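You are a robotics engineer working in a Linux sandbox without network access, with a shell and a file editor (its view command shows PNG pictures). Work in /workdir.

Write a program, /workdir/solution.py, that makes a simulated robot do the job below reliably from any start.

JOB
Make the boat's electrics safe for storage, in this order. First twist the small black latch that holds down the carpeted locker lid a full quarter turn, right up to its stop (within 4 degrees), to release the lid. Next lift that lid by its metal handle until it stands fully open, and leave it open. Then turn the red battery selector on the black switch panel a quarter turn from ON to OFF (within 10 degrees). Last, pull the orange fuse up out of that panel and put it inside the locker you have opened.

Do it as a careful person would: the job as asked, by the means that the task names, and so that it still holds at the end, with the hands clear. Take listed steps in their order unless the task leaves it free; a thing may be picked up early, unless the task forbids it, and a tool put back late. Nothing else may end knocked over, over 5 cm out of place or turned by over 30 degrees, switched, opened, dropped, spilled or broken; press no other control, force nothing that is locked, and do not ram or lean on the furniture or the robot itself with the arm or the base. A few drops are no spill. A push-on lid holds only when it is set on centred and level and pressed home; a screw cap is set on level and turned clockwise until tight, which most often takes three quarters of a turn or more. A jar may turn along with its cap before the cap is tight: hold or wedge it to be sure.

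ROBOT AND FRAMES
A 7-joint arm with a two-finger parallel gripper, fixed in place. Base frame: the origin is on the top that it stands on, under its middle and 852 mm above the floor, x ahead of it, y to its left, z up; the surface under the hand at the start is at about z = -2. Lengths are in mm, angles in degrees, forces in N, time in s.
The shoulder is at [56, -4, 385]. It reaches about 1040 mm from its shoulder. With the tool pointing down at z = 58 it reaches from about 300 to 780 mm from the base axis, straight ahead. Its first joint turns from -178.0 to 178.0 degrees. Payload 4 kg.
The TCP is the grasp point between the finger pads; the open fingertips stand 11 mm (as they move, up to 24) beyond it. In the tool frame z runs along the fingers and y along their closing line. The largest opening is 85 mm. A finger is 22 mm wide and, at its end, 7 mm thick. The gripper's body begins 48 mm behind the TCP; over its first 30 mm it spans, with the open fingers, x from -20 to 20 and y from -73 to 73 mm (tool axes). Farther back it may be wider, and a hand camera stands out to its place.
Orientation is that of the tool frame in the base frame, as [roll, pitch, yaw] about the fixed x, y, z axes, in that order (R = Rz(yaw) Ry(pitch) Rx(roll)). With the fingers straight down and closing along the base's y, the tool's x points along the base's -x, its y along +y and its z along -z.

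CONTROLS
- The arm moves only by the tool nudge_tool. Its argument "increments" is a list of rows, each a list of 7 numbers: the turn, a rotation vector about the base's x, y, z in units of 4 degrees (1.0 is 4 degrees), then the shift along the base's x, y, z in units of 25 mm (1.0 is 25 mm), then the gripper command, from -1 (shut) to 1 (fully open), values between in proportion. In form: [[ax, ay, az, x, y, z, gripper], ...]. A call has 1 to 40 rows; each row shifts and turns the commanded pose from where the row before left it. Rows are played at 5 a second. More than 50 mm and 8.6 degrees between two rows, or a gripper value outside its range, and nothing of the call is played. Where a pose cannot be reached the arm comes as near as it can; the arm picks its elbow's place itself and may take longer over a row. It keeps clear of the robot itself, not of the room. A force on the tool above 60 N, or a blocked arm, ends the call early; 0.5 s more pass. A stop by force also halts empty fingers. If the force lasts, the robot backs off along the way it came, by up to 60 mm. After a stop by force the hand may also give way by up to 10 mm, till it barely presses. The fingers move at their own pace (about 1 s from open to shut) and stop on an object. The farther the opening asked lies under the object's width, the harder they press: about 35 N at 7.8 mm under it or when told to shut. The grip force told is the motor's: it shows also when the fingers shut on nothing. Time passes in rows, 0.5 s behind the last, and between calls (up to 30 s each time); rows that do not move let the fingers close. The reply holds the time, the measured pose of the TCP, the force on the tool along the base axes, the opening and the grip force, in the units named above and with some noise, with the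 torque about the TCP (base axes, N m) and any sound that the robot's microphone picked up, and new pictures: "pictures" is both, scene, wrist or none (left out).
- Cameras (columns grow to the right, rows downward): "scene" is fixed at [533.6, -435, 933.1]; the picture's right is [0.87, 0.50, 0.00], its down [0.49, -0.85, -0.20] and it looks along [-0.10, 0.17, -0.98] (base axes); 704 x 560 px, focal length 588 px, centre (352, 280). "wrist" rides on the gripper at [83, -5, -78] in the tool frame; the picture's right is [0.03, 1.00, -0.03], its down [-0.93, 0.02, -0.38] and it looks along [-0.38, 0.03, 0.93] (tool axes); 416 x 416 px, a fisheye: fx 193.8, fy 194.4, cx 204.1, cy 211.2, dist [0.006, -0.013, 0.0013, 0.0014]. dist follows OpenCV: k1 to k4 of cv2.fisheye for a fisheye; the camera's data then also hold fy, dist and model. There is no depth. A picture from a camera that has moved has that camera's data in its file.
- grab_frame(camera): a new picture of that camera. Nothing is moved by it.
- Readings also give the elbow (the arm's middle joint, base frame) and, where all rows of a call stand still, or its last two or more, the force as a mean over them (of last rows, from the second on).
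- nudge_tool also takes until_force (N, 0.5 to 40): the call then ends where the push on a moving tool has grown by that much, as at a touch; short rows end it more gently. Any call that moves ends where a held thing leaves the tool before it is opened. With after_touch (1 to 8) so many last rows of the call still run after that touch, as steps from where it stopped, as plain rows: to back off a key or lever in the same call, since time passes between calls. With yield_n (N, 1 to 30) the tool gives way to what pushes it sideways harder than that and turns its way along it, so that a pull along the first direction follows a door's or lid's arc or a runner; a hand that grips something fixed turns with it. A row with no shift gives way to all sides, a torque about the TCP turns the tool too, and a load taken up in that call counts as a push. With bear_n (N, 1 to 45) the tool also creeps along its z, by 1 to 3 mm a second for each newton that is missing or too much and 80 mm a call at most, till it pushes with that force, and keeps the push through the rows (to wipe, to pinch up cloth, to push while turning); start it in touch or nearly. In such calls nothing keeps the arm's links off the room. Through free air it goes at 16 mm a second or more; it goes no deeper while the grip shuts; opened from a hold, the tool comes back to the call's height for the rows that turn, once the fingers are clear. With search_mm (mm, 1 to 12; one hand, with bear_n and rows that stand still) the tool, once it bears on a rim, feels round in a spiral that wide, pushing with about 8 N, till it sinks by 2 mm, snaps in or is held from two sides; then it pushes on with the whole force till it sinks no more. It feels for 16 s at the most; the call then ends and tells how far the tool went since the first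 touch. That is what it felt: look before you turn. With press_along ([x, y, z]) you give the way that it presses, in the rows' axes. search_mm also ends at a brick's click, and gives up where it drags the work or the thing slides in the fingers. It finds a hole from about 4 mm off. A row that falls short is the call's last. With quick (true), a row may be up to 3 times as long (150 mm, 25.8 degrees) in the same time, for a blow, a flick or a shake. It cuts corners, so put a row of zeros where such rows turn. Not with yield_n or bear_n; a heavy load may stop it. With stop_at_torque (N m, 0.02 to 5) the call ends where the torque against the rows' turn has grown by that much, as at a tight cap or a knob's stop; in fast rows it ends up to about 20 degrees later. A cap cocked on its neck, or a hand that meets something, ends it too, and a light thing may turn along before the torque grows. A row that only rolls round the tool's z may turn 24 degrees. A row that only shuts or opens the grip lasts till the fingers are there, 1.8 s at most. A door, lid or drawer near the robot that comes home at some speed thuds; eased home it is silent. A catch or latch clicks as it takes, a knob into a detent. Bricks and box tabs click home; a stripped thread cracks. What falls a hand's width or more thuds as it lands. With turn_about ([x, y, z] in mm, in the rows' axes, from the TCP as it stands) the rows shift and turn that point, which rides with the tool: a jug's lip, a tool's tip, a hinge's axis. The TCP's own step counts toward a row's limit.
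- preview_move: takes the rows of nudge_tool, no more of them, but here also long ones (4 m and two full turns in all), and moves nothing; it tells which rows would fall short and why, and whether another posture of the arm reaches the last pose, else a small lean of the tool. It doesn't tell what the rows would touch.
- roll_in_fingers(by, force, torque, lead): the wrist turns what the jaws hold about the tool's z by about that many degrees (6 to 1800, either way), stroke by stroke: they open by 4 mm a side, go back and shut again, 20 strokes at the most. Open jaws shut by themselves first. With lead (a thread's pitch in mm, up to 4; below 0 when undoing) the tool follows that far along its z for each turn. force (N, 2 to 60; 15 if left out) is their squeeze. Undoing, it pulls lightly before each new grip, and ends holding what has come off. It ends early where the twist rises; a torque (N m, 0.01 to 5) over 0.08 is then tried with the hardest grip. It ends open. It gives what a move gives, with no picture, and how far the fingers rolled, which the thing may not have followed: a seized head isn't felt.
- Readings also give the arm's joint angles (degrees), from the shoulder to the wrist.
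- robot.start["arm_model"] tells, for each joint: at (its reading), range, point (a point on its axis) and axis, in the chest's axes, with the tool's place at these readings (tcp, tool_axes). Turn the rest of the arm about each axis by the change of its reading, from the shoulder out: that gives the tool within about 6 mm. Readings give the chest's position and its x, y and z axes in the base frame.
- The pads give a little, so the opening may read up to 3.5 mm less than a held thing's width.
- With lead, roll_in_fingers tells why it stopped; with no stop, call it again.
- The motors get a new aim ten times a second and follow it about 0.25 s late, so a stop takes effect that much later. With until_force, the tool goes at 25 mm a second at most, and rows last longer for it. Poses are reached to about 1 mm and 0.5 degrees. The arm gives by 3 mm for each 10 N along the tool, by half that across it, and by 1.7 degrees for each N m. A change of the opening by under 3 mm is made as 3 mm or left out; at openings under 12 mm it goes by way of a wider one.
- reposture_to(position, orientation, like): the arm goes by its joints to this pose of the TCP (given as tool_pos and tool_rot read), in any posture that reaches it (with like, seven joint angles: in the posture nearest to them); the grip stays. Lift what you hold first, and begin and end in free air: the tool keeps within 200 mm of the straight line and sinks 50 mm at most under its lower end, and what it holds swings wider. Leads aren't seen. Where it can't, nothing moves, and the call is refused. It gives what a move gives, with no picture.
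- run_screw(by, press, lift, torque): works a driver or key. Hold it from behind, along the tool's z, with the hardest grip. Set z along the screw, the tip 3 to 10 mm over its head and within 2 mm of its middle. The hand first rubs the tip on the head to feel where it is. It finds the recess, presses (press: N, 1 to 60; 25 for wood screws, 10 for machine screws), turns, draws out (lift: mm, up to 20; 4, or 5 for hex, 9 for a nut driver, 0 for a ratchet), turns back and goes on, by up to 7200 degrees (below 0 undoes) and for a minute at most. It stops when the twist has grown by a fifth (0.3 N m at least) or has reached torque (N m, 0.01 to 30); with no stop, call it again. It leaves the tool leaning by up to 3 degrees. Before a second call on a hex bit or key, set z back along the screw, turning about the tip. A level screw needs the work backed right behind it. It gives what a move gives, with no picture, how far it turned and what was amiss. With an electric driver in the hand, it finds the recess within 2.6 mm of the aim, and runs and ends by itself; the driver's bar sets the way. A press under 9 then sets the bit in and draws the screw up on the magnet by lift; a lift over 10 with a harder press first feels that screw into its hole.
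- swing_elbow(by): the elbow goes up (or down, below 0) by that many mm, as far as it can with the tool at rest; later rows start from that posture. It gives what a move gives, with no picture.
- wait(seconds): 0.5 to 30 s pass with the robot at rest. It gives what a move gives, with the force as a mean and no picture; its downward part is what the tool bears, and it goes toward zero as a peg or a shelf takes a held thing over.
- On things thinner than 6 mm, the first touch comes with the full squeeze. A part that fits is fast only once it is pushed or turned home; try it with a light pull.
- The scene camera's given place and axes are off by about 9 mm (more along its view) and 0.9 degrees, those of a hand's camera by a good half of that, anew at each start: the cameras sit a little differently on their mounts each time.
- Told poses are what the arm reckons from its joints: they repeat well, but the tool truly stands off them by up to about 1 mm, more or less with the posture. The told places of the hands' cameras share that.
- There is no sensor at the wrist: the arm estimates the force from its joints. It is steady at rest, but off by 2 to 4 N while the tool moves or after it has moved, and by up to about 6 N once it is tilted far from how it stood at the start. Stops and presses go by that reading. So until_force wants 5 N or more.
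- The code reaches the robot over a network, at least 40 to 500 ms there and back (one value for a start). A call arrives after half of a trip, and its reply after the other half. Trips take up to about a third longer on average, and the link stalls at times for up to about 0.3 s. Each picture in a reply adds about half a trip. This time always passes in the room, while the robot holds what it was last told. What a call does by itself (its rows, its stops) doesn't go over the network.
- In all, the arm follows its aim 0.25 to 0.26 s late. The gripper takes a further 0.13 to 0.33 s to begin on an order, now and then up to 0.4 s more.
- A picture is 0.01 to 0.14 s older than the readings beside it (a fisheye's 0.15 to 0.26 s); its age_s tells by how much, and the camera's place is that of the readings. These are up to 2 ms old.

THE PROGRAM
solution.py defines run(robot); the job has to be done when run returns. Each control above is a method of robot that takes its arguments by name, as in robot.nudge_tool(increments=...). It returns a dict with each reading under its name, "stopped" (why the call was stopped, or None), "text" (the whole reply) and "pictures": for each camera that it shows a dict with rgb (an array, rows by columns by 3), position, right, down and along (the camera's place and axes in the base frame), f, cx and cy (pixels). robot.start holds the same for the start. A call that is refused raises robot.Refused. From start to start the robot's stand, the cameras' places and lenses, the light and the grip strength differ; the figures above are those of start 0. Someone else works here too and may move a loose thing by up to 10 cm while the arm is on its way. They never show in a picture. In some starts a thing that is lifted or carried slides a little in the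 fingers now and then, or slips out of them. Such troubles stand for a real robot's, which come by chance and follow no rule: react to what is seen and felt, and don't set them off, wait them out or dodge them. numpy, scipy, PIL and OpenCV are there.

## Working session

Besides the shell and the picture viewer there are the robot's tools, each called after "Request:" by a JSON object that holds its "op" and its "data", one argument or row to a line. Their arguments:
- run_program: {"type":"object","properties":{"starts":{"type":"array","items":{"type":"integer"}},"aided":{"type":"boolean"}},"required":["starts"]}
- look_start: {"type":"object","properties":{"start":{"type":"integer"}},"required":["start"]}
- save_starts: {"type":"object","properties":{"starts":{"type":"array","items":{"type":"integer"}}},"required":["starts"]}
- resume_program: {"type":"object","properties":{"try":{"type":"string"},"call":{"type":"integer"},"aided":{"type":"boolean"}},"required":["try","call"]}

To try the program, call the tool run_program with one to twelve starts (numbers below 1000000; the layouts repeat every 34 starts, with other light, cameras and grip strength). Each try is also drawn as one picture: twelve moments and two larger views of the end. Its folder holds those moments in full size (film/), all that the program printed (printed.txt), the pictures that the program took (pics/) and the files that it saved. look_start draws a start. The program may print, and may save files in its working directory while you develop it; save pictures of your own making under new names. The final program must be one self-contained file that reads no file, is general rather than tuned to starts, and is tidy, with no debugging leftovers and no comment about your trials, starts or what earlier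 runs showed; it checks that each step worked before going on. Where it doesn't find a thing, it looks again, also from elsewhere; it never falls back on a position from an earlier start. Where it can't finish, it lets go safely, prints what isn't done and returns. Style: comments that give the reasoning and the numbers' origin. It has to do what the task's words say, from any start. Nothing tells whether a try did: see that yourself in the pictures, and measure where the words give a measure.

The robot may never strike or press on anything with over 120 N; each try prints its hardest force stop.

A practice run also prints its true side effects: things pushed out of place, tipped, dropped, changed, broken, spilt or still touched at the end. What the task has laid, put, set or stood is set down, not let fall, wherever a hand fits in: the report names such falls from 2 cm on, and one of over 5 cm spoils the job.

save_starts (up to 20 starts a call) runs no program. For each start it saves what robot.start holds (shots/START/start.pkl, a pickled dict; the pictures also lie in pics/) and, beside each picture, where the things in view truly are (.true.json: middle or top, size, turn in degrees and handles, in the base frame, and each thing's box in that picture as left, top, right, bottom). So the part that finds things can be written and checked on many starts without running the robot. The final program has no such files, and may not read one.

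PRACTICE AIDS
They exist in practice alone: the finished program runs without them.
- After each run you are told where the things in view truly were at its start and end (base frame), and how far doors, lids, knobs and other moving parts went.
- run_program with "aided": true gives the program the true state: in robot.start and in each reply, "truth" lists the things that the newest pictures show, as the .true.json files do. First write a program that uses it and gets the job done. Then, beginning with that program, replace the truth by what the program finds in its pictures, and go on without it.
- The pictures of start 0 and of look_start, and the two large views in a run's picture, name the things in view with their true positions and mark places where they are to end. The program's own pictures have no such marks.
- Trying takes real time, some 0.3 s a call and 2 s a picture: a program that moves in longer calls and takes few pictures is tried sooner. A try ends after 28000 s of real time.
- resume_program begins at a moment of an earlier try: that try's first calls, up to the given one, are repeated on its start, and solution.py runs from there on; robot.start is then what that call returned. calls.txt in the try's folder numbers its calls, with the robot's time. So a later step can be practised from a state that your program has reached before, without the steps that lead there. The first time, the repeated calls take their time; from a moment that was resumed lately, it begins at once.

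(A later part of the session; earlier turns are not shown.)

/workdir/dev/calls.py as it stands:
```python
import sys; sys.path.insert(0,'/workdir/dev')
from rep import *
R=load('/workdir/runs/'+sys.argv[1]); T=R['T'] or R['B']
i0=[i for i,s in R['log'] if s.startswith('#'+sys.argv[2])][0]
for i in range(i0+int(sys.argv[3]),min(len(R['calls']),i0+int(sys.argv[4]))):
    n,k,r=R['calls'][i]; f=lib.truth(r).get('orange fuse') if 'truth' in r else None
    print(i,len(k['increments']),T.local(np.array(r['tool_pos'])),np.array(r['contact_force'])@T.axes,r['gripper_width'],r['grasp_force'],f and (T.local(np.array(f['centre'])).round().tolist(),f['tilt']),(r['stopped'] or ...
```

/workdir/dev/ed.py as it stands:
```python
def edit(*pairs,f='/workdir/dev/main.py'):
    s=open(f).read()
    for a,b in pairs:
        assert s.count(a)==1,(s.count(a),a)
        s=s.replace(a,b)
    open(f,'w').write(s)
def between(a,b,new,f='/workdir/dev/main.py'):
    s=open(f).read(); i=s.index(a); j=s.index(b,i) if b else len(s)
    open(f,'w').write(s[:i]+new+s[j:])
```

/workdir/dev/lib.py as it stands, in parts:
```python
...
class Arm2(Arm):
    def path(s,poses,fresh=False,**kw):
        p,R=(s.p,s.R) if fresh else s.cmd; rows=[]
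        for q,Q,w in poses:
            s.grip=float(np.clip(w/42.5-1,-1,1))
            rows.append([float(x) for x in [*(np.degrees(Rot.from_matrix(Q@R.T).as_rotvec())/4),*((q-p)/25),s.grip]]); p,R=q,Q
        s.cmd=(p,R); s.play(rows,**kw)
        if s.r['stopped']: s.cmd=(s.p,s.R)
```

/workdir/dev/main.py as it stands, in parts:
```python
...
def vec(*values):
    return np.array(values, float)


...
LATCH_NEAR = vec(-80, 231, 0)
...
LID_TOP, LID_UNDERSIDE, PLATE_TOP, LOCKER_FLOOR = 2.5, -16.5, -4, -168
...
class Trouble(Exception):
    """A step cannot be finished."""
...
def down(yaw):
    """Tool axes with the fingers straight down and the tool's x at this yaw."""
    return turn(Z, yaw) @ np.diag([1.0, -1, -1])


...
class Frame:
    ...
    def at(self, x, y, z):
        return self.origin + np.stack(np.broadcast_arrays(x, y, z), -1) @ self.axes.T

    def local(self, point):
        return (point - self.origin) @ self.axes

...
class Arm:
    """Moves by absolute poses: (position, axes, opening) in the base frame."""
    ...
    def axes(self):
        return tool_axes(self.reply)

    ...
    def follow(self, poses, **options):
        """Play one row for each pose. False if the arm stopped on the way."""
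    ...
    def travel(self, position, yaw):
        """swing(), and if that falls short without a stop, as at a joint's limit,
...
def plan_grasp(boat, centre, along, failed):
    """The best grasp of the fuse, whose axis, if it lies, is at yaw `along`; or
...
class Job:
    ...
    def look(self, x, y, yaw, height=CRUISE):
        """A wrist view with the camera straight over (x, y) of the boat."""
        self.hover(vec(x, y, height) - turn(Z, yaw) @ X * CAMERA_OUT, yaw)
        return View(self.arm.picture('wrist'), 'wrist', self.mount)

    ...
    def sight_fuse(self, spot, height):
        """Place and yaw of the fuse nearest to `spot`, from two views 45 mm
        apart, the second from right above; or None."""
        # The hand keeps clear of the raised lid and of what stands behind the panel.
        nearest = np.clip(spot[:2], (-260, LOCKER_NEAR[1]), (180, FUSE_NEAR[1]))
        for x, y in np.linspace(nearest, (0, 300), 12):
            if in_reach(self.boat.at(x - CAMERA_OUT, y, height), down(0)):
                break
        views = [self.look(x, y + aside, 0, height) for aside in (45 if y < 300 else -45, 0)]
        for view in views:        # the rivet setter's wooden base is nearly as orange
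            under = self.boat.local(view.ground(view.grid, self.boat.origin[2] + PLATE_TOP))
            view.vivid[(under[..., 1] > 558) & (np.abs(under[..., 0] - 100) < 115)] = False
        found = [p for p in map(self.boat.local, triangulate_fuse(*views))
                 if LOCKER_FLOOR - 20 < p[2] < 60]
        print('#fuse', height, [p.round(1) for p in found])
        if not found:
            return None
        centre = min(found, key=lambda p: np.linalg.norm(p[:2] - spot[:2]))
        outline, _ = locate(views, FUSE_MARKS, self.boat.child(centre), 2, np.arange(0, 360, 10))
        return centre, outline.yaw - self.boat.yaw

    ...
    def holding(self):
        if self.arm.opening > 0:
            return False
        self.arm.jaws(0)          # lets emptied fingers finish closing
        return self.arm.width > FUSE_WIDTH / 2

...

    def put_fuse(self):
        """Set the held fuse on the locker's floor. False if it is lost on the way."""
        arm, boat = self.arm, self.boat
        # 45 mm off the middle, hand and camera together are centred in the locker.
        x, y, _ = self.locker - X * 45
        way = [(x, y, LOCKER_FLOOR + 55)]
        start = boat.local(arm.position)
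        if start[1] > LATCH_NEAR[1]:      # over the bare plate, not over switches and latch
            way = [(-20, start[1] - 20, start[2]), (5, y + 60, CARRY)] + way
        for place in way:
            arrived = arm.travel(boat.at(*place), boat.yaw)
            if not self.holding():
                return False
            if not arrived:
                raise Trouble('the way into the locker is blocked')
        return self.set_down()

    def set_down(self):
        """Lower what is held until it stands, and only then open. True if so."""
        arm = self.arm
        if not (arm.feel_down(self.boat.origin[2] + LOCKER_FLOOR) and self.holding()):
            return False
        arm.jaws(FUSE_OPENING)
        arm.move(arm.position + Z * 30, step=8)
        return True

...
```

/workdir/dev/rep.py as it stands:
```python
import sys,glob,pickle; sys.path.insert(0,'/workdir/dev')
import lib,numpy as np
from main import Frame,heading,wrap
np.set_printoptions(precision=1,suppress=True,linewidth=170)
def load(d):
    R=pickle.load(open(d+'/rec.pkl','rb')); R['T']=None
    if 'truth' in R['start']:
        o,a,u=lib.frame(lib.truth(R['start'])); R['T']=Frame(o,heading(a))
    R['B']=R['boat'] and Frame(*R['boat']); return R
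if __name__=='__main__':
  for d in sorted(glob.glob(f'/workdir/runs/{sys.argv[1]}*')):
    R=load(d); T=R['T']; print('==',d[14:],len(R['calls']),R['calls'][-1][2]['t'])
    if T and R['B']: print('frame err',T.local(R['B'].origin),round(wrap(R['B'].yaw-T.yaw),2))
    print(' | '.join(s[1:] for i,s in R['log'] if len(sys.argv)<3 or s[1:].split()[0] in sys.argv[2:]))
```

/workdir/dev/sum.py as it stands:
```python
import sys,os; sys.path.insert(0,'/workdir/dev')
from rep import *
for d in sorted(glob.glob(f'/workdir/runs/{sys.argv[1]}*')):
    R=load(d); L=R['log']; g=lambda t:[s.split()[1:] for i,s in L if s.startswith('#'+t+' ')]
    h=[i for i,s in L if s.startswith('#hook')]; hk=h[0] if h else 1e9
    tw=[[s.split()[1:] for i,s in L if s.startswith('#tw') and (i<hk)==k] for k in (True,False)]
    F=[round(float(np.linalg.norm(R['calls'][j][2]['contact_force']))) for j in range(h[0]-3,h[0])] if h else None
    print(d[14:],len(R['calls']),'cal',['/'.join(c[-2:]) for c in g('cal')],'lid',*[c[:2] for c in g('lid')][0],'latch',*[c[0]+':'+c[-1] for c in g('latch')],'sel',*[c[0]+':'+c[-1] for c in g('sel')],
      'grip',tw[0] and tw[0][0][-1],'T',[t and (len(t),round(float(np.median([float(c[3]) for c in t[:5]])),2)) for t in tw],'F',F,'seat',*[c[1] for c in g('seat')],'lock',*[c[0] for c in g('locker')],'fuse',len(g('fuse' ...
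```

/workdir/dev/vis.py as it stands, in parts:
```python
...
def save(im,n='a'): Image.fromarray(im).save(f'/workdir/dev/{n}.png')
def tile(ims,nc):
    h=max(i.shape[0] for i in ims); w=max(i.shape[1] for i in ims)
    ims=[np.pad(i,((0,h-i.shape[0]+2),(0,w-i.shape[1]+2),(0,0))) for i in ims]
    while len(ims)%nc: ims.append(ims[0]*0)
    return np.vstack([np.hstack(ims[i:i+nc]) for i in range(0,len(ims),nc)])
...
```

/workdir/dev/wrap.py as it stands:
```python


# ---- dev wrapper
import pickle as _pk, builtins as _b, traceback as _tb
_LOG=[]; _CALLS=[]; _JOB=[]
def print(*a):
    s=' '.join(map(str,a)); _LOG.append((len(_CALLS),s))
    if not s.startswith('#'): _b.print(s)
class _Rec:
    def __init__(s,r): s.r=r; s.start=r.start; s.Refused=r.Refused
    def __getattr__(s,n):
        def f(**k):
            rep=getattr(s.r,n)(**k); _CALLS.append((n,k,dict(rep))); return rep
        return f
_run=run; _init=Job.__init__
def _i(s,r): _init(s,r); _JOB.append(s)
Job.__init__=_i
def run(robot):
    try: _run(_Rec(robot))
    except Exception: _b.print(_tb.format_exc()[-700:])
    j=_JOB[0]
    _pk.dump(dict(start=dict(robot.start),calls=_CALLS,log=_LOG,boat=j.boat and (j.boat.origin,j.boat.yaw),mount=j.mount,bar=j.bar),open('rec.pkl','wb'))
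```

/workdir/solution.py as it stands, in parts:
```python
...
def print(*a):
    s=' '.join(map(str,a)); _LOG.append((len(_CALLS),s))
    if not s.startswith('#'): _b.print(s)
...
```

```bash
cd /workdir; python dev/rep.py 022_start26 fuse put; python dev/calls.py 022_start26 fuse 5 56 | cut -c1-170
```

```text
== 022_start26 147 281.4
fuse 85 [array([108. , 464.1,  32.5])] | put [108.  464.1  47.9] -90 False [-45. 110.  64.] | fuse 85 [array([ -61.3,  110.1, -158.3])] | fuse 85 [array([ -61.8,  109.9, -160.6])] | put [ -61.8  109.9 -141.1] 358 True [ -46.  110. -111.] | fuse 85 [array([ -44.9,  111. , -154.4])]
95 10 [108.2 464.4  49. ] [ 0.6 -0.5  0.8] 35.6 0.1 None 
96 1 [107.8 464.3  49. ] [ 0.5 -0.6  0.2] 16.1 50.7 None 
97 9 [107.6 464.   74.3] [1.3 0.6 0.3] 16.1 50.8 None 
98 1 [108.1 464.2  73.9] [0.9 0.6 0. ] 16.1 51.3 None 
99 1 [108.3 464.6  74. ] [0.7 0.4 0. ] 16.1 51.3 None 
100 13 [-20.5 444.4  74.2] [1.2 0.2 0. ] 16.1 51.0 None 
101 1 [-19.6 444.8  73.4] [ 0.7  0.3 -0.4] 16.1 50.8 None 
102 1 [-19.7 444.8  73.3] [ 0.6  0.  -0.1] 16.1 50.7 None 
103 9 [  5.1 169.6  73.3] [1.2 0.6 0.4] 16.1 49.9 None 
104 1 [  4.5 169.5  65.5] [0.6 0.7 0. ] 16.1 50.8 None 
105 1 [  4.5 169.7  65.4] [ 0.6  0.7 -0.7] 16.1 50.6 None 
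106 3 [-45.6 110.2  64.2] [-0.5  0.5 -1. ] 0.0 28.1 None stopped in row 3: the held thing left the tool; the commanded pose is now t
107 1 [-45.5 110.1  64.4] [-0.5  0.7 -0.6] 0.0 40.8 None 
108 1 [-46.3 110.3  84.1] [ 0.5  1.3 -0.2] 0.0 40.9 None 
109 3 [-127.6  155.4   85.7] [2.4 0.2 0. ] 0.0 41.1 None 
110 1 [-128.8  154.    84.4] [2.  0.1 0.3] 0.0 41.0 None 
111 1 [-128.8  154.3   84.4] [ 2.2 -0.   0.2] 0.0 41.0 None 
112 2 [-128.6  110.6   84.1] [ 0.9  1.1 -0.7] 0.0 41.2 None 
113 1 [-128.7  110.5   85.5] [ 0.8  0.9 -1.3] 0.0 40.9 None 
114 1 [-128.7  110.5   85.4] [ 1.   1.  -1.3] 0.0 41.0 None 
115 2 [-144.   154.9   85.6] [ 0.8  0.9 -0.1] 0.0 40.8 None 
116 1 [-143.8  154.9   84.3] [ 1.3 -1.   0.4] 0.0 40.4 None 
117 1 [-144.2  154.9   84.5] [ 0.6 -0.9  0.2] 0.0 41.0 None 
118 2 [-144.   110.5   84.5] [ 0.7  0.3 -0.8] 0.0 40.7 None 
119 1 [-144.2  109.6   84.5] [ 0.5 -0.3 -0.5] 0.0 40.6 None 
120 1 [-144.5  109.6   84.6] [ 0.7 -0.2 -0.4] 0.0 41.1 None 
121 1 [-144.4  109.5   85.5] [ 0.6 -0.2 -0.7] 36.1 0.1 None 
122 3 [-62.3 109.5  84.9] [0.8 0.4 0.6] 36.1 0.1 None 
123 1 [-61.7 110.5  84.9] [1.2 0.2 0.2] 36.1 0.0 None 
124 1 [-61.7 109.5  85.3] [1.5 0.7 0.2] 36.1 0.0 None 
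125 7 [ -61.7  110.2 -111.4] [0.4 1.  1.5] 36.1 0.1 None 
126 10 [ -62.4  110.  -142.2] [ 1.4 -0.   0.5] 36.1 0.2 None 
127 1 [ -62.3  109.8 -141.2] [ 1.3 -0.   0.2] 15.6 50.1 None 
128 9 [ -62.2  110.  -115.9] [ 1.2 -0.7 -0.3] 15.6 50.8 None 
129 7 [-61.9 110.7  64.2] [ 0.1 -0.2  0.4] 15.6 50.4 None 
130 1 [-62.2 109.1  63.6] [-0.1 -0.1 -0.2] 15.6 51.0 None 
131 1 [-62.5 109.1  63.9] [-0.4 -0.5  0. ] 15.6 50.8 None 
132 1 [-45.5 110.2  63.9] [-0.6 -1.8 -0.8] 15.6 50.5 None 
133 6 [ -45.7  109.5 -112.8] [ 1.1 -0.4 -0.1] 15.6 50.9 None 
134 1 [ -45.8  109.7 -112.9] [ 1.2 -0.5  0. ] 15.6 50.7 None 
135 28 [ -45.4  108.8 -140.8] [ 0.7 -0.6  1.3] 15.6 50.8 None stopped in row 17: the force on the tool changed by as much as was asked; t
136 14 [ -45.3  108.6 -140.8] [ 0.9 -0.5  0.1] 15.6 51.0 None stopped in row 3: the force on the tool changed by as much as was asked; th
137 1 [ -45.6  109.3 -140.5] [1.2 0.  0.4] 15.6 51.4 None 
138 1 [ -45.   109.7 -141.1] [1.1 0.1 0.3] 36.3 0.1 None 
139 4 [ -45.6  109.9 -111. ] [-0.6 -0.2 -0.7] 36.3 0.0 None 
140 7 [-45.6 110.2  84.7] [ 0.6 -1.5 -0.9] 36.3 0.1 None 
141 3 [-127.8  153.4   85.1] [1.2 0.5 0.8] 36.3 0.1 None 
142 1 [-128.4  155.2   84.4] [0.6 0.7 0.6] 36.3 0.1 None 
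143 1 [-128.3  155.1   84.6] [0.4 0.8 0.7] 36.3 0.1 None 
144 2 [-130.   110.2   85.5] [ 0.9  2.  -0.3] 36.3 0.1 None 
145 1 [-127.7  110.7   84.5] [ 0.6  0.9 -0.6] 36.3 0.0 None 
```

```bash
cd /workdir; python dev/rep.py 022_start28 fuse put; python dev/calls.py 022_start28 fuse 5 20 | cut -c1-170
```

```text
== 022_start28 180 254.1
fuse 85 [array([104.5, 464. ,  31.1])] | put [104.5 464.   47.9] -90 False [-44. 108.  65.] | fuse 85 [array([ -39.7,  189.4, -153.9])] | fuse 85 [] | fuse 170 [array([ -39.3,  189.5, -153.4])] | fuse 85 [] | fuse 170 [] | fuse 170 [] | fuse 170 [] | fuse 170 [] | fuse 170 [array([ -44.2,  189.2, -151.7])] | fuse 85 [] | fuse 170 []
96 10 [104.6 463.9  47.9] [-0.1  0.8  1.2] 35.9 0.1 None 
97 1 [104.5 463.7  48. ] [-1.3  0.4  1.8] 16.1 52.8 None 
98 9 [104.7 463.8  74.6] [0.  0.4 0.8] 16.1 52.5 None 
99 1 [104.9 463.8  73.1] [-0.1  0.4  1.3] 16.1 52.7 None 
100 1 [104.9 463.7  73.3] [-0.1  0.4  1.4] 16.1 52.9 None 
101 13 [-20.4 444.4  73.5] [-0.2  1.   1.6] 16.1 53.1 None 
102 1 [-19.9 443.   73.3] [-0.4  1.3  1.5] 16.1 53.3 None 
103 1 [-19.8 443.   73.4] [-0.3  1.2  1.6] 16.1 52.8 None 
104 9 [  4.4 169.   73.6] [0.7 1.2 0.7] 16.1 52.8 None 
105 1 [  5.5 168.8  65. ] [0.8 0.6 0.7] 16.1 52.8 None 
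106 1 [  5.5 168.8  65.1] [0.8 0.6 0.5] 16.1 52.3 None 
107 3 [-43.7 108.5  64.7] [0.1 0.1 1.5] 0.0 28.6 None stopped in row 3: the held thing left the tool; the commanded pose is now t
108 1 [-43.7 108.5  64.7] [0.1 0.1 1.6] 0.0 41.4 None 
109 1 [-43.9 109.4  84.4] [ 1.  -0.7  0.7] 0.0 41.5 None 
110 3 [-126.7  154.1   85.8] [-0.4  0.6  1.8] 0.0 41.0 None 
```

View /workdir/runs/022_start28/film.png

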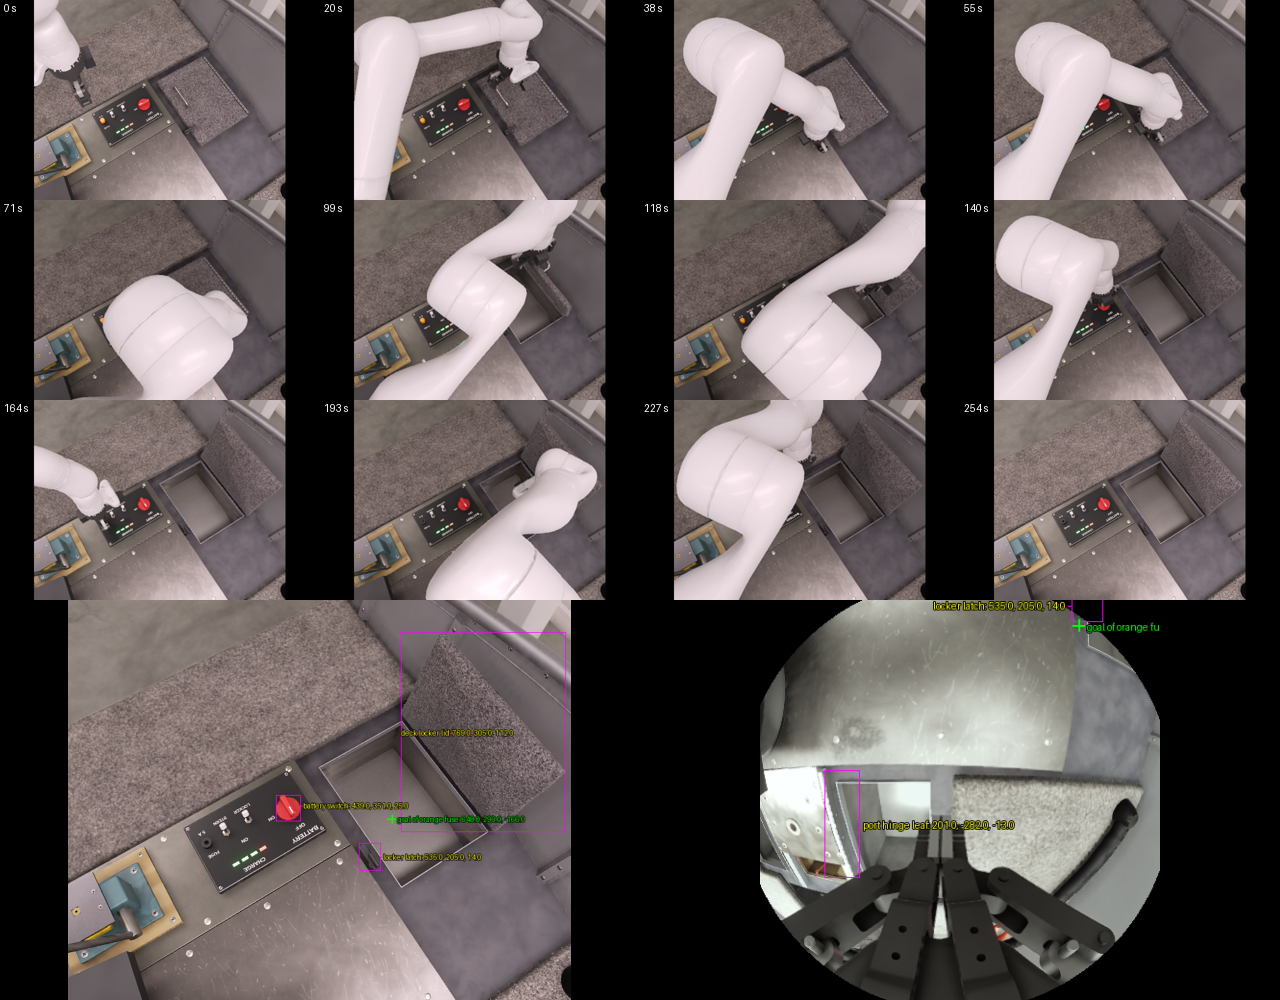

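```bash
cd /workdir; python - <<'E'
import sys; sys.path.insert(0,'dev')
from rep import *
for d,ks in (('022_start26',(105,106,107,138)),('022_start28',(107,))):
    R=load('runs/'+d)
    for k in ks: print(d,k,R['calls'][k][2]['text'][:420].replace('\n',' | '))
    print([(i,c[2].get('sound') or c[2].get('sounds')) for i,c in enumerate(R['calls']) if c[2].get('sound') or c[2].get('sounds')], {k for c in R['calls'] for k in c[2]})
E
sed -n '104,110p' runs/022_start26/calls.txt | cut -c1-150; printf 'def run(robot):\n    robot.wait(seconds=2)\n' > solution.py
```

```text
022_start26 105 t: 210.0 | tool_pos: [342.3, 565.7, 68.7] | tool_rot: [-179.9, 0.2, 129.8] | contact_force: [-0.9, 0.0, -0.7] | mean force: [-0.93, -0.06, -0.54] | wrist_torque: [-0.03, -0.02, 0.12] | gripper_width: 16.1 | grasp_force: 50.6 | joint angles: [55.6, 66.3, -18.3, 61.3, 20.6, 55.4, 54.5] | elbow: [282.1, 314.0, 556.0] | joints allow a turn about the tool's z of: [270.0, -140.0] | chest position: [-0.0, 0.1, 384.6] | chest axes: [[1.0, 0.0, 0.0]
022_start26 106 t: 211.7 | tool_pos: [420.1, 565.7, 67.5] | tool_rot: [-179.9, -0.4, 130.3] | contact_force: [-0.1, -0.7, -1.0] | wrist_torque: [0.02, 0.08, -0.02] | gripper_width: 0.0 | grasp_force: 28.1 | joint angles: [50.6, 71.6, -19.4, 48.3, 20.4, 62.7, 63.6] | elbow: [318.0, 304.1, 519.1] | joints allow a turn about the tool's z of: [270.0, -120.0] | chest position: [-0.0, 0.1, 384.6] | chest axes: [[1.0, -0.0001, 0.0], [0.0001, 1.0, 0.0], [0.0, 0.
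022_start26 107 t: 212.7 | tool_pos: [420.1, 565.8, 67.7] | tool_rot: [-180.0, -0.3, 130.3] | contact_force: [-0.2, -0.8, -0.6] | mean force: [-0.29, -0.73, -0.61] | wrist_torque: [0.25, 0.14, 0.05] | gripper_width: 0.0 | grasp_force: 40.8 | joint angles: [50.7, 71.6, -19.4, 48.4, 20.4, 62.5, 63.5] | elbow: [317.0, 304.9, 520.0] | joints allow a turn about the tool's z of: [270.0, -120.0] | chest position: [-0.0, 0.1, 384.6] | chest axes: [[1.0, 0.0, 0.0],
022_start26 138 t: 268.3 | tool_pos: [420.1, 566.4, -137.8] | tool_rot: [-179.9, 0.1, 130.2] | contact_force: [-0.8, 0.8, 0.3] | mean force: [-0.79, 0.78, 0.47] | wrist_torque: [-0.16, -0.06, -0.06] | gripper_width: 36.3 | grasp_force: 0.1 | joint angles: [53.2, 94.5, -17.3, 32.9, 21.5, 54.4, 65.5] | elbow: [316.0, 331.9, 353.1] | joints allow a turn about the tool's z of: [260.0, -120.0] | chest position: [-0.0, 0.1, 384.6] | chest axes: [[1.0, 0.0, 0.0],
[] {'chest axes', 'stopped in row 3', 't', 'stopped in row 16', 'stopped', 'stopped in row 17', "joints allow a turn about the tool's z of", 'heard', 'out of reach, approached as far as the arm can', 'pictures', 'stopped in row 26', 'gripper_width', 'grasp_force', 'elbow', 'contact_force', 'tool_pos', 'wrist_torque', 'chest position', 'joint angles', 'tool_rot', 'mean force', 'text'}
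022_start28 107 t: 179.1 | tool_pos: [651.4, 245.2, 66.9] | tool_rot: [-180.0, 0.1, 96.4] | contact_force: [-0.1, 0.1, 1.5] | wrist_torque: [0.02, -0.15, -0.06] | gripper_width: 0.0 | grasp_force: 28.6 | joint angles: [15.5, 67.2, -16.9, 59.0, 18.8, 56.2, 63.5] | elbow: [434.9, 98.2, 550.0] | joints allow a turn about the tool's z of: [280.0, -130.0] | chest position: [-0.1, 0.1, 384.8] | chest axes: [[1.0, 0.0, 0.0], [0.0, 1.0, 0.0], [0.0, 0.0, 1.0]] | he
[] {'chest axes', 'stopped in row 3', 't', 'stopped in row 18', 'stopped', "joints allow a turn about the tool's z of", 'heard', 'out of reach, approached as far as the arm can', 'pictures', 'stopped in row 19', 'gripper_width', 'grasp_force', 'elbow', 'contact_force', 'tool_pos', 'wrist_torque', 'chest position', 'joint angles', 'tool_rot', 'mean force', 'text'}
104 207.9 s nudge_tool
105 209.0 s nudge_tool
106 210.0 s nudge_tool
107 211.7 s nudge_tool
108 212.7 s nudge_tool
109 213.8 s nudge_tool
110 215.4 s nudge_tool
```

Request:
{"op": "resume_program", "data": {
  "try": "022_start26",
  "call": 112
}}

```text
start 26: the program ran to its end; ended at 221 s after 1 calls; force stops 0; side effects: fuse holder/cap was dropped, not set down; orange fuse was let fall 5 cm into its place; picture: runs/023_start26/film.png
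truly, at the start (base frame, mm): locker latch middle [355.0, 468.0, 14.0], turned to 0.0 degrees (shut 0.0, open 90.0); deck locker lid middle [390.0, 601.0, -3.0], turned to -0.0 degrees (shut 0.0, open 100.0); battery switch middle [183.0, 540.0, 26.0], turned to 90.0 degrees (shut 0.0, open 90.0); orange fuse middle [50.0, 456.0, 30.0], turned -140.0 degrees; locker lamp switch middle [112.0, 513.0, 33.0], turned to -0.0 degrees (shut 0.0, open 36.0); stern lamp switch middle [77.0, 485.0, 33.0], turned to -0.0 degrees (shut 0.0, open 36.0); rivet setter lever middle [-71.0, 246.0, 171.0], turned to -0.0 degrees (shut 0.0, open 45.0)
truly, at the end (base frame, mm): locker latch middle [343.0, 469.0, 14.0], turned to 90.0 degrees (shut 0.0, open 90.0); deck locker lid middle [485.0, 680.0, 113.0], turned to 100.0 degrees (shut 0.0, open 100.0); battery switch middle [183.0, 540.0, 26.0], turned to -0.0 degrees (shut 0.0, open 90.0); orange fuse middle [430.0, 555.0, -157.0], turned -145.0 degrees; lidded deck locker top [392.0, 602.0, -165.0], turned -140.0 degrees; locker lamp switch middle [112.0, 513.0, 33.0], turned to -0.0 degrees (shut 0.0, open 36.0); stern lamp switch middle [77.0, 485.0, 33.0], turned to -0.0 degrees (shut 0.0, open 36.0)
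truly, parts that move: locker latch turns from 0 (shut) to 90 (open) degrees: 0 at the start, 0 to 90 on the way, 90 at the end; deck locker lid turns from 0 (shut) to 100 (open) degrees: -0 at the start, -0 to 100 on the way, 100 at the end; battery switch turns from 0 (shut) to 90 (open) degrees: 90 at the start, -0 to 90 on the way, -0 at the end; locker lamp switch turns from 0 (shut) to 36 (open) degrees: -0 at the start, -0 to -0 on the way, -0 at the end; stern lamp switch turns from 0 (shut) to 36 (open) degrees: -0 at the start, -0 to -0 on the way, -0 at the end; rivet setter lever turns from 0 (shut) to 45 (open) degrees: -0 at the start, -0 to -0 on the way, -0 at the end; port upper drawer slides from 0 (shut) to 200 (open) mm: 39 at the start, 39 to 39 on the way, 39 at the end
```

```bash
cd /workdir; python - <<'E'
import sys; sys.path.insert(0,'dev')
from rep import *
from vis import *
import main as M
R=load('runs/022_start28'); B=R['B']
print([(i,c[2]['heard']) for i,c in enumerate(R['calls']) if 'heard' in c[2]])
print([(i,c[2]['heard']) for i,c in enumerate(load('runs/022_start26')['calls']) if 'heard' in c[2]])
pics=[(i,c[2]) for i,c in enumerate(R['calls']) if c[2].get('pictures') and i>107][:4]
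print([(i,B.local(r['pictures']['wrist']['position'])) for i,r in pics])
save(tile([r['pictures']['wrist']['rgb'] for i,r in pics],4))
for al in (0,45,90):
    g=M.plan_grasp(B,np.array([-39.7,189.4,-156]),al,[]); print(g and (g.place,g.yaw,g.axes[2,0]))
E
```

```text
[(77, 'click'), (98, 'pop'), (107, 'thud')]
[(77, 'click'), (97, 'pop'), (106, 'thud')]
[(112, array([-45. , 151.5, 165.4])), (115, array([-44.3, 106.9, 165.8])), (118, array([-39.9, 231. , 165. ])), (121, array([-39.8, 186.4, 165.2]))]
None
None
None
```

View /workdir/dev/a.png

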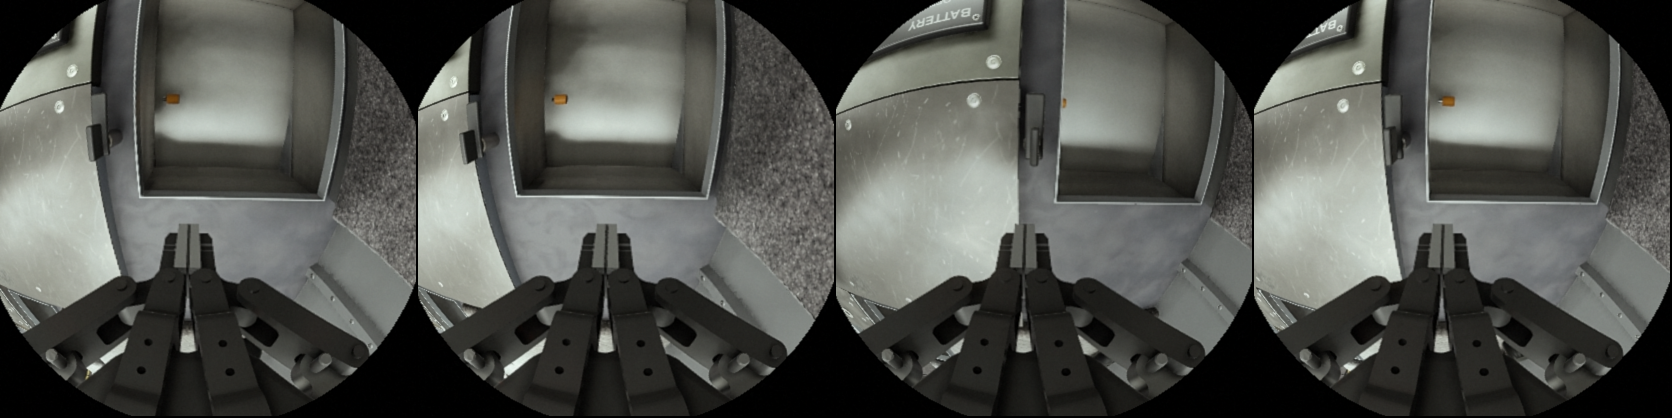

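```bash
cd /workdir; python - <<'E'
import sys; sys.path.insert(0,'dev')
from ed import *
between("    def put_fuse(self):","    def set_down(self):",'''    def put_fuse(self):
        """Carry the held fuse low over the deck and down into the locker, and set
        it on the floor. False if it is lost on the way."""
        arm, boat = self.arm, self.boat
        start = boat.local(arm.position)
        if start[1] > LATCH_NEAR[1]:      # take the bare lane between panel and latch
            start = vec(-12, start[1] - 20, start[2])
        # Just inside the rim, the fuse, which hangs 34 mm under the TCP, starts to
        # sink. The hand is centred in the locker, camera and all, before it follows.
        rim = vec(*np.clip(start, self.locker - X * 110, self.locker + (110, 80, 0))[:2], 50)
        mouth = self.locker - X * 45
        way = [start, rim, mouth, vec(*mouth[:2], LOCKER_FLOOR + 55)]
        poses = [(boat.at(*place), down(boat.yaw), 0) for a, b in zip(way, way[1:])
                 for place in np.linspace(a, b, 2 + int(np.linalg.norm(b - a) / 30))[1:]]
        arrived = arm.travel(boat.at(*start), boat.yaw) and arm.follow(poses)
        if not self.holding():
            return False
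        if not arrived:
            raise Trouble('the way into the locker is blocked')
        return self.set_down()

''')
edit(("""        views = [self.look(x, y + aside, 0, height) for aside in (45 if y < 300 else -45, 0)]
""","""        # Over the locker, neither view may be from behind its wall.
        views = [self.look(x, y + aside, 0, height) for aside in (45 if y < 150 else -45, 0)]
"""))
E
cat dev/main.py dev/wrap.py > solution.py
```

```text
(no output)
```

Request:
{"op": "run_program", "data": {
  "starts": [26,28,29,31,32,33]
}}

```text
start 26: the program ran to its end; ended at 229 s after 117 calls; force stops 0; side effects: none; picture: runs/024_start26/film.png
truly, at the start (base frame, mm): locker latch middle [355.0, 468.0, 14.0], turned to 0.0 degrees (shut 0.0, open 90.0); deck locker lid middle [390.0, 601.0, -3.0], turned to -0.0 degrees (shut 0.0, open 100.0); battery switch middle [183.0, 540.0, 26.0], turned to 90.0 degrees (shut 0.0, open 90.0); orange fuse middle [50.0, 456.0, 30.0], turned -140.0 degrees; locker lamp switch middle [112.0, 513.0, 33.0], turned to -0.0 degrees (shut 0.0, open 36.0); stern lamp switch middle [77.0, 485.0, 33.0], turned to -0.0 degrees (shut 0.0, open 36.0); rivet setter lever middle [-71.0, 246.0, 171.0], turned to -0.0 degrees (shut 0.0, open 45.0)
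truly, at the end (base frame, mm): locker latch middle [343.0, 469.0, 14.0], turned to 90.0 degrees (shut 0.0, open 90.0); deck locker lid middle [485.0, 680.0, 113.0], turned to 100.0 degrees (shut 0.0, open 100.0); battery switch middle [183.0, 540.0, 26.0], turned to -0.0 degrees (shut 0.0, open 90.0); orange fuse middle [419.0, 566.0, -153.0], turned -51.0 degrees; lidded deck locker top [392.0, 602.0, -165.0], turned -140.0 degrees; locker lamp switch middle [112.0, 513.0, 33.0], turned to -0.0 degrees (shut 0.0, open 36.0); stern lamp switch middle [77.0, 485.0, 33.0], turned to -0.0 degrees (shut 0.0, open 36.0)
truly, parts that move: locker latch turns from 0 (shut) to 90 (open) degrees: 0 at the start, 0 to 90 on the way, 90 at the end; deck locker lid turns from 0 (shut) to 100 (open) degrees: -0 at the start, -0 to 100 on the way, 100 at the end; battery switch turns from 0 (shut) to 90 (open) degrees: 90 at the start, -0 to 90 on the way, -0 at the end; locker lamp switch turns from 0 (shut) to 36 (open) degrees: -0 at the start, -0 to -0 on the way, -0 at the end; stern lamp switch turns from 0 (shut) to 36 (open) degrees: -0 at the start, -0 to -0 on the way, -0 at the end; rivet setter lever turns from 0 (shut) to 45 (open) degrees: -0 at the start, -0 to -0 on the way, -0 at the end; port upper drawer slides from 0 (shut) to 200 (open) mm: 39 at the start, 39 to 39 on the way, 39 at the end
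Done: latch released, lid open, battery off, fuse in the locker.

start 28: the program ran to its end; ended at 192 s after 117 calls; force stops 0; side effects: none; picture: runs/024_start28/film.png
truly, at the start (base frame, mm): locker latch middle [545.0, 197.0, 14.0], turned to 0.0 degrees (shut 0.0, open 90.0); deck locker lid middle [646.0, 290.0, -4.0], turned to -0.0 degrees (shut 0.0, open 100.0); battery switch middle [439.0, 351.0, 25.0], turned to 90.0 degrees (shut 0.0, open 90.0); orange fuse middle [282.0, 353.0, 29.0], turned -173.0 degrees; stern lamp switch middle [320.0, 363.0, 32.0], turned to -0.0 degrees (shut 0.0, open 36.0); rivet setter lever middle [66.0, 242.0, 170.0], turned to -0.0 degrees (shut 0.0, open 45.0); locker lamp switch middle [365.0, 368.0, 32.0], turned to -0.0 degrees (shut 0.0, open 36.0); mandrel tray middle [57.0, 306.0, 26.0], turned -173.0 degrees
truly, at the end (base frame, mm): locker latch middle [535.0, 205.0, 14.0], turned to 90.0 degrees (shut 0.0, open 90.0); deck locker lid middle [769.0, 305.0, 112.0], turned to 100.0 degrees (shut 0.0, open 100.0); battery switch middle [439.0, 351.0, 25.0], turned to -0.0 degrees (shut 0.0, open 90.0); orange fuse middle [652.0, 246.0, -154.0], turned -83.0 degrees; lidded deck locker top [648.0, 290.0, -166.0], turned -173.0 degrees; locker lamp switch middle [365.0, 368.0, 32.0], turned to -0.0 degrees (shut 0.0, open 36.0); stern lamp switch middle [320.0, 363.0, 32.0], turned to -0.0 degrees (shut 0.0, open 36.0)
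truly, parts that move: locker latch turns from 0 (shut) to 90 (open) degrees: 0 at the start, 0 to 90 on the way, 90 at the end; deck locker lid turns from 0 (shut) to 100 (open) degrees: -0 at the start, -0 to 100 on the way, 100 at the end; battery switch turns from 0 (shut) to 90 (open) degrees: 90 at the start, -0 to 90 on the way, -0 at the end; stern lamp switch turns from 0 (shut) to 36 (open) degrees: -0 at the start, -0 to -0 on the way, -0 at the end; rivet setter lever turns from 0 (shut) to 45 (open) degrees: -0 at the start, -0 to -0 on the way, -0 at the end; locker lamp switch turns from 0 (shut) to 36 (open) degrees: -0 at the start, -0 to -0 on the way, -0 at the end
Done: latch released, lid open, battery off, fuse in the locker.

start 29: the program ran to its end; ended at 244 s after 143 calls; force stops 0; side effects: none; picture: runs/024_start29/film.png
truly, at the start (base frame, mm): locker latch middle [312.0, 457.0, 11.0], turned to 0.0 degrees (shut 0.0, open 90.0); deck locker lid middle [339.0, 592.0, -7.0], turned to -0.0 degrees (shut 0.0, open 100.0); battery switch middle [136.0, 518.0, 22.0], turned to 90.0 degrees (shut 0.0, open 90.0); orange fuse middle [8.0, 426.0, 26.0], turned -137.0 degrees; rivet setter lever middle [-100.0, 210.0, 167.0], turned to -0.0 degrees (shut 0.0, open 45.0); stern lamp switch middle [33.0, 457.0, 29.0], turned to -0.0 degrees (shut 0.0, open 36.0); locker lamp switch middle [66.0, 488.0, 29.0], turned to -0.0 degrees (shut 0.0, open 36.0); mandrel tray middle [-146.0, 256.0, 24.0], turned -137.0 degrees
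truly, at the end (base frame, mm): locker latch middle [299.0, 457.0, 11.0], turned to 90.0 degrees (shut 0.0, open 90.0); deck locker lid middle [429.0, 676.0, 110.0], turned to 100.0 degrees (shut 0.0, open 100.0); battery switch middle [136.0, 518.0, 22.0], turned to -0.0 degrees (shut 0.0, open 90.0); orange fuse middle [367.0, 564.0, -160.0], turned -139.0 degrees; lidded deck locker top [340.0, 592.0, -168.0], turned -137.0 degrees; locker lamp switch middle [66.0, 488.0, 29.0], turned to -0.0 degrees (shut 0.0, open 36.0); stern lamp switch middle [33.0, 457.0, 29.0], turned to -0.0 degrees (shut 0.0, open 36.0)
truly, parts that move: locker latch turns from 0 (shut) to 90 (open) degrees: 0 at the start, 0 to 90 on the way, 90 at the end; deck locker lid turns from 0 (shut) to 100 (open) degrees: -0 at the start, -0 to 100 on the way, 100 at the end; battery switch turns from 0 (shut) to 90 (open) degrees: 90 at the start, -0 to 90 on the way, -0 at the end; rivet setter lever turns from 0 (shut) to 45 (open) degrees: -0 at the start, -0 to -0 on the way, -0 at the end; stern lamp switch turns from 0 (shut) to 36 (open) degrees: -0 at the start, -0 to -0 on the way, -0 at the end; locker lamp switch turns from 0 (shut) to 36 (open) degrees: -0 at the start, -0 to -0 on the way, -0 at the end
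Done: latch released, lid open, battery off, fuse in the locker.

start 31: the program ran to its end; ended at 207 s after 116 calls; force stops 0; side effects: none; picture: runs/024_start31/film.png
truly, at the start (base frame, mm): locker latch middle [510.0, 178.0, 14.0], turned to 0.0 degrees (shut 0.0, open 90.0); deck locker lid middle [615.0, 266.0, -3.0], turned to -0.0 degrees (shut 0.0, open 100.0); battery switch middle [411.0, 335.0, 25.0], turned to 90.0 degrees (shut 0.0, open 90.0); orange fuse middle [254.0, 343.0, 29.0], turned -176.0 degrees; locker lamp switch middle [337.0, 355.0, 33.0], turned to -0.0 degrees (shut 0.0, open 36.0); stern lamp switch middle [292.0, 352.0, 33.0], turned to -0.0 degrees (shut 0.0, open 36.0); rivet setter lever middle [34.0, 242.0, 170.0], turned to -0.0 degrees (shut 0.0, open 45.0)
truly, at the end (base frame, mm): locker latch middle [501.0, 186.0, 14.0], turned to 90.0 degrees (shut 0.0, open 90.0); deck locker lid middle [738.0, 276.0, 113.0], turned to 100.0 degrees (shut 0.0, open 100.0); battery switch middle [411.0, 335.0, 25.0], turned to -0.0 degrees (shut 0.0, open 90.0); orange fuse middle [621.0, 220.0, -153.0], turned -86.0 degrees; lidded deck locker top [617.0, 266.0, -165.0], turned -176.0 degrees; locker lamp switch middle [337.0, 355.0, 33.0], turned to -0.0 degrees (shut 0.0, open 36.0); stern lamp switch middle [292.0, 352.0, 33.0], turned to -0.0 degrees (shut 0.0, open 36.0)
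truly, parts that move: locker latch turns from 0 (shut) to 90 (open) degrees: 0 at the start, 0 to 90 on the way, 90 at the end; deck locker lid turns from 0 (shut) to 100 (open) degrees: -0 at the start, -0 to 100 on the way, 100 at the end; battery switch turns from 0 (shut) to 90 (open) degrees: 90 at the start, -0 to 90 on the way, -0 at the end; locker lamp switch turns from 0 (shut) to 36 (open) degrees: -0 at the start, -0 to -0 on the way, -0 at the end; stern lamp switch turns from 0 (shut) to 36 (open) degrees: -0 at the start, -0 to -0 on the way, -0 at the end; rivet setter lever turns from 0 (shut) to 45 (open) degrees: -0 at the start, -0 to -0 on the way, -0 at the end
Done: latch released, lid open, battery off, fuse in the locker.

start 32: the program ran to its end; ended at 254 s after 145 calls; force stops 0; side effects: none; picture: runs/024_start32/film.png
truly, at the start (base frame, mm): locker latch middle [430.0, -302.0, 13.0], turned to 0.0 degrees (shut 0.0, open 90.0); deck locker lid middle [565.0, -329.0, -5.0], turned to -0.0 degrees (shut 0.0, open 100.0); battery switch middle [491.0, -126.0, 24.0], turned to 90.0 degrees (shut 0.0, open 90.0); orange fuse middle [399.0, 1.0, 28.0], turned 133.0 degrees; locker lamp switch middle [461.0, -56.0, 31.0], turned to -0.0 degrees (shut 0.0, open 36.0); stern lamp switch middle [430.0, -23.0, 31.0], turned to -0.0 degrees (shut 0.0, open 36.0)
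truly, at the end (base frame, mm): locker latch middle [431.0, -290.0, 13.0], turned to 90.0 degrees (shut 0.0, open 90.0); deck locker lid middle [650.0, -419.0, 112.0], turned to 100.0 degrees (shut 0.0, open 100.0); battery switch middle [491.0, -126.0, 24.0], turned to -0.0 degrees (shut 0.0, open 90.0); orange fuse middle [535.0, -359.0, -158.0], turned -46.0 degrees; lidded deck locker top [566.0, -330.0, -166.0], turned 133.0 degrees; locker lamp switch middle [461.0, -56.0, 31.0], turned to -0.0 degrees (shut 0.0, open 36.0); stern lamp switch middle [430.0, -23.0, 31.0], turned to -0.0 degrees (shut 0.0, open 36.0)
truly, parts that move: locker latch turns from 0 (shut) to 90 (open) degrees: 0 at the start, 0 to 90 on the way, 90 at the end; deck locker lid turns from 0 (shut) to 100 (open) degrees: -0 at the start, -0 to 100 on the way, 100 at the end; battery switch turns from 0 (shut) to 90 (open) degrees: 90 at the start, -0 to 90 on the way, -0 at the end; locker lamp switch turns from 0 (shut) to 36 (open) degrees: -0 at the start, -0 to -0 on the way, -0 at the end; stern lamp switch turns from 0 (shut) to 36 (open) degrees: -0 at the start, -0 to -0 on the way, -0 at the end; rivet setter lever turns from 0 (shut) to 45 (open) degrees: -0 at the start, -0 to -0 on the way, -0 at the end
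Done: latch released, lid open, battery off, fuse in the locker.

start 33: the program ran to its end; ended at 218 s after 116 calls; force stops 0; side effects: none; picture: runs/024_start33/film.png
truly, at the start (base frame, mm): locker latch middle [529.0, 192.0, 12.0], turned to 0.0 degrees (shut 0.0, open 90.0); deck locker lid middle [634.0, 280.0, -6.0], turned to -0.0 degrees (shut 0.0, open 100.0); battery switch middle [430.0, 350.0, 23.0], turned to 90.0 degrees (shut 0.0, open 90.0); orange fuse middle [273.0, 358.0, 27.0], turned -176.0 degrees
truly, at the end (base frame, mm): locker latch middle [519.0, 200.0, 12.0], turned to 90.0 degrees (shut 0.0, open 90.0); deck locker lid middle [757.0, 289.0, 110.0], turned to 100.0 degrees (shut 0.0, open 100.0); battery switch middle [430.0, 350.0, 23.0], turned to -0.0 degrees (shut 0.0, open 90.0); orange fuse middle [638.0, 235.0, -156.0], turned -85.0 degrees; lidded deck locker top [636.0, 280.0, -168.0], turned -176.0 degrees; locker lamp switch middle [356.0, 370.0, 30.0], turned to -0.0 degrees (shut 0.0, open 36.0); stern lamp switch middle [311.0, 366.0, 30.0], turned to -0.0 degrees (shut 0.0, open 36.0)
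truly, parts that move: locker latch turns from 0 (shut) to 90 (open) degrees: 0 at the start, 0 to 90 on the way, 90 at the end; deck locker lid turns from 0 (shut) to 100 (open) degrees: -0 at the start, -0 to 100 on the way, 100 at the end; battery switch turns from 0 (shut) to 90 (open) degrees: 90 at the start, -0 to 90 on the way, -0 at the end; rivet setter lever turns from 0 (shut) to 45 (open) degrees: -0 at the start, -0 to -0 on the way, -0 at the end; locker lamp switch turns from 0 (shut) to 36 (open) degrees: -0 at the start, -0 to -0 on the way, -0 at the end; stern lamp switch turns from 0 (shut) to 36 (open) degrees: -0 at the start, -0 to -0 on the way, -0 at the end; port upper drawer slides from 0 (shut) to 200 (open) mm: 0 at the start, 0 to 0 on the way, 0 at the end
Done: latch released, lid open, battery off, fuse in the locker.
```

```bash
cd /workdir; python - <<'E'
s=open('/workdir/dev/sum.py').read()
s=s.replace("*[c[-1] for c in g('put')])","*['True' in c for c in g('put')],*[R['B'].local(np.array(c[2]['tool_pos'])).round() for c in R['calls'] if 'left the tool' in (c[2]['stopped'] or '')])")
open('/workdir/dev/sum.py','w').write(s)
E
python dev/sum.py 024
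```

```text
024_start26 117 cal ['388/388'] lid 0.33 0.68 latch 0.57:0.0 0.68:89.2 sel 0.64:0.0 0.61:90.0 grip 50 T [(8, -0.22), (8, 0.03)] F [1, 2, 2] seat 100.7 100.7 lock 0.52 fuse 2 put True
024_start28 117 cal ['349/349'] lid 0.22 0.68 latch 0.6:0.8 0.68:89.2 sel 0.65:0.0 0.61:90.7 grip 52 T [(8, -0.61), (8, 0.11)] F [2, 7, 3] seat 100.9 100.9 lock 0.4 fuse 2 put True
024_start29 143 cal ['469/469'] lid 0.35 0.75 latch 0.56:0.0 0.64:89.2 sel 0.67:0.0 0.62:90.0 grip 62 T [(8, 0.0), (8, 0.07)] F [3, 1, 1] seat 100.8 100.8 lock 0.61 fuse 4 put False True [-12. 444.  74.]
024_start31 116 cal ['355/355'] lid 0.22 0.58 latch 0.55:0.8 0.68:89.2 sel 0.61:0.0 0.57:90.7 grip 19 T [(8, -0.04), (7, 0.03)] F [2, 5, 1] seat 100.5 100.6 lock 0.33 fuse 2 put True
024_start32 145 cal ['431/431'] lid 0.26 0.69 latch 0.59:0.8 0.65:89.2 sel 0.64:-0.8 0.58:90.7 grip 60 T [(8, -0.16), (8, -0.03)] F [1, 3, 3] seat 100.5 100.5 lock 0.57 fuse 4 put False True [-12. 348.  64.]
024_start33 116 cal ['392/392'] lid 0.32 0.68 latch 0.6:-0.8 0.69:89.2 sel 0.62:0.8 0.55:89.2 grip 46 T [(8, -0.21), (7, 0.01)] F [4, 4, 3] seat 100.7 100.7 lock 0.58 fuse 2 put True
```

```bash
cd /workdir; cat dev/main.py > solution.py; cat >> solution.py <<'E'
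_fp=find_panel; _n=[0,0]
def find_panel(v,l):
    _n[0]+=1; r=_fp(v,l); print('#fp',_n[0],r is not None)
    return r if _n[0]>8 else None
_sw=Arm.swing
def _s(s,p,y):
    _n[1]+=1
    if _n[1] in (6,22): print('#forced',_n[1]); return False
    return _sw(s,p,y)
Arm.swing=_s
LATCH_FIN=LATCH_FIN._replace(play=0.05)
E
cat dev/wrap.py >> solution.py
```

```text
(no output)
```

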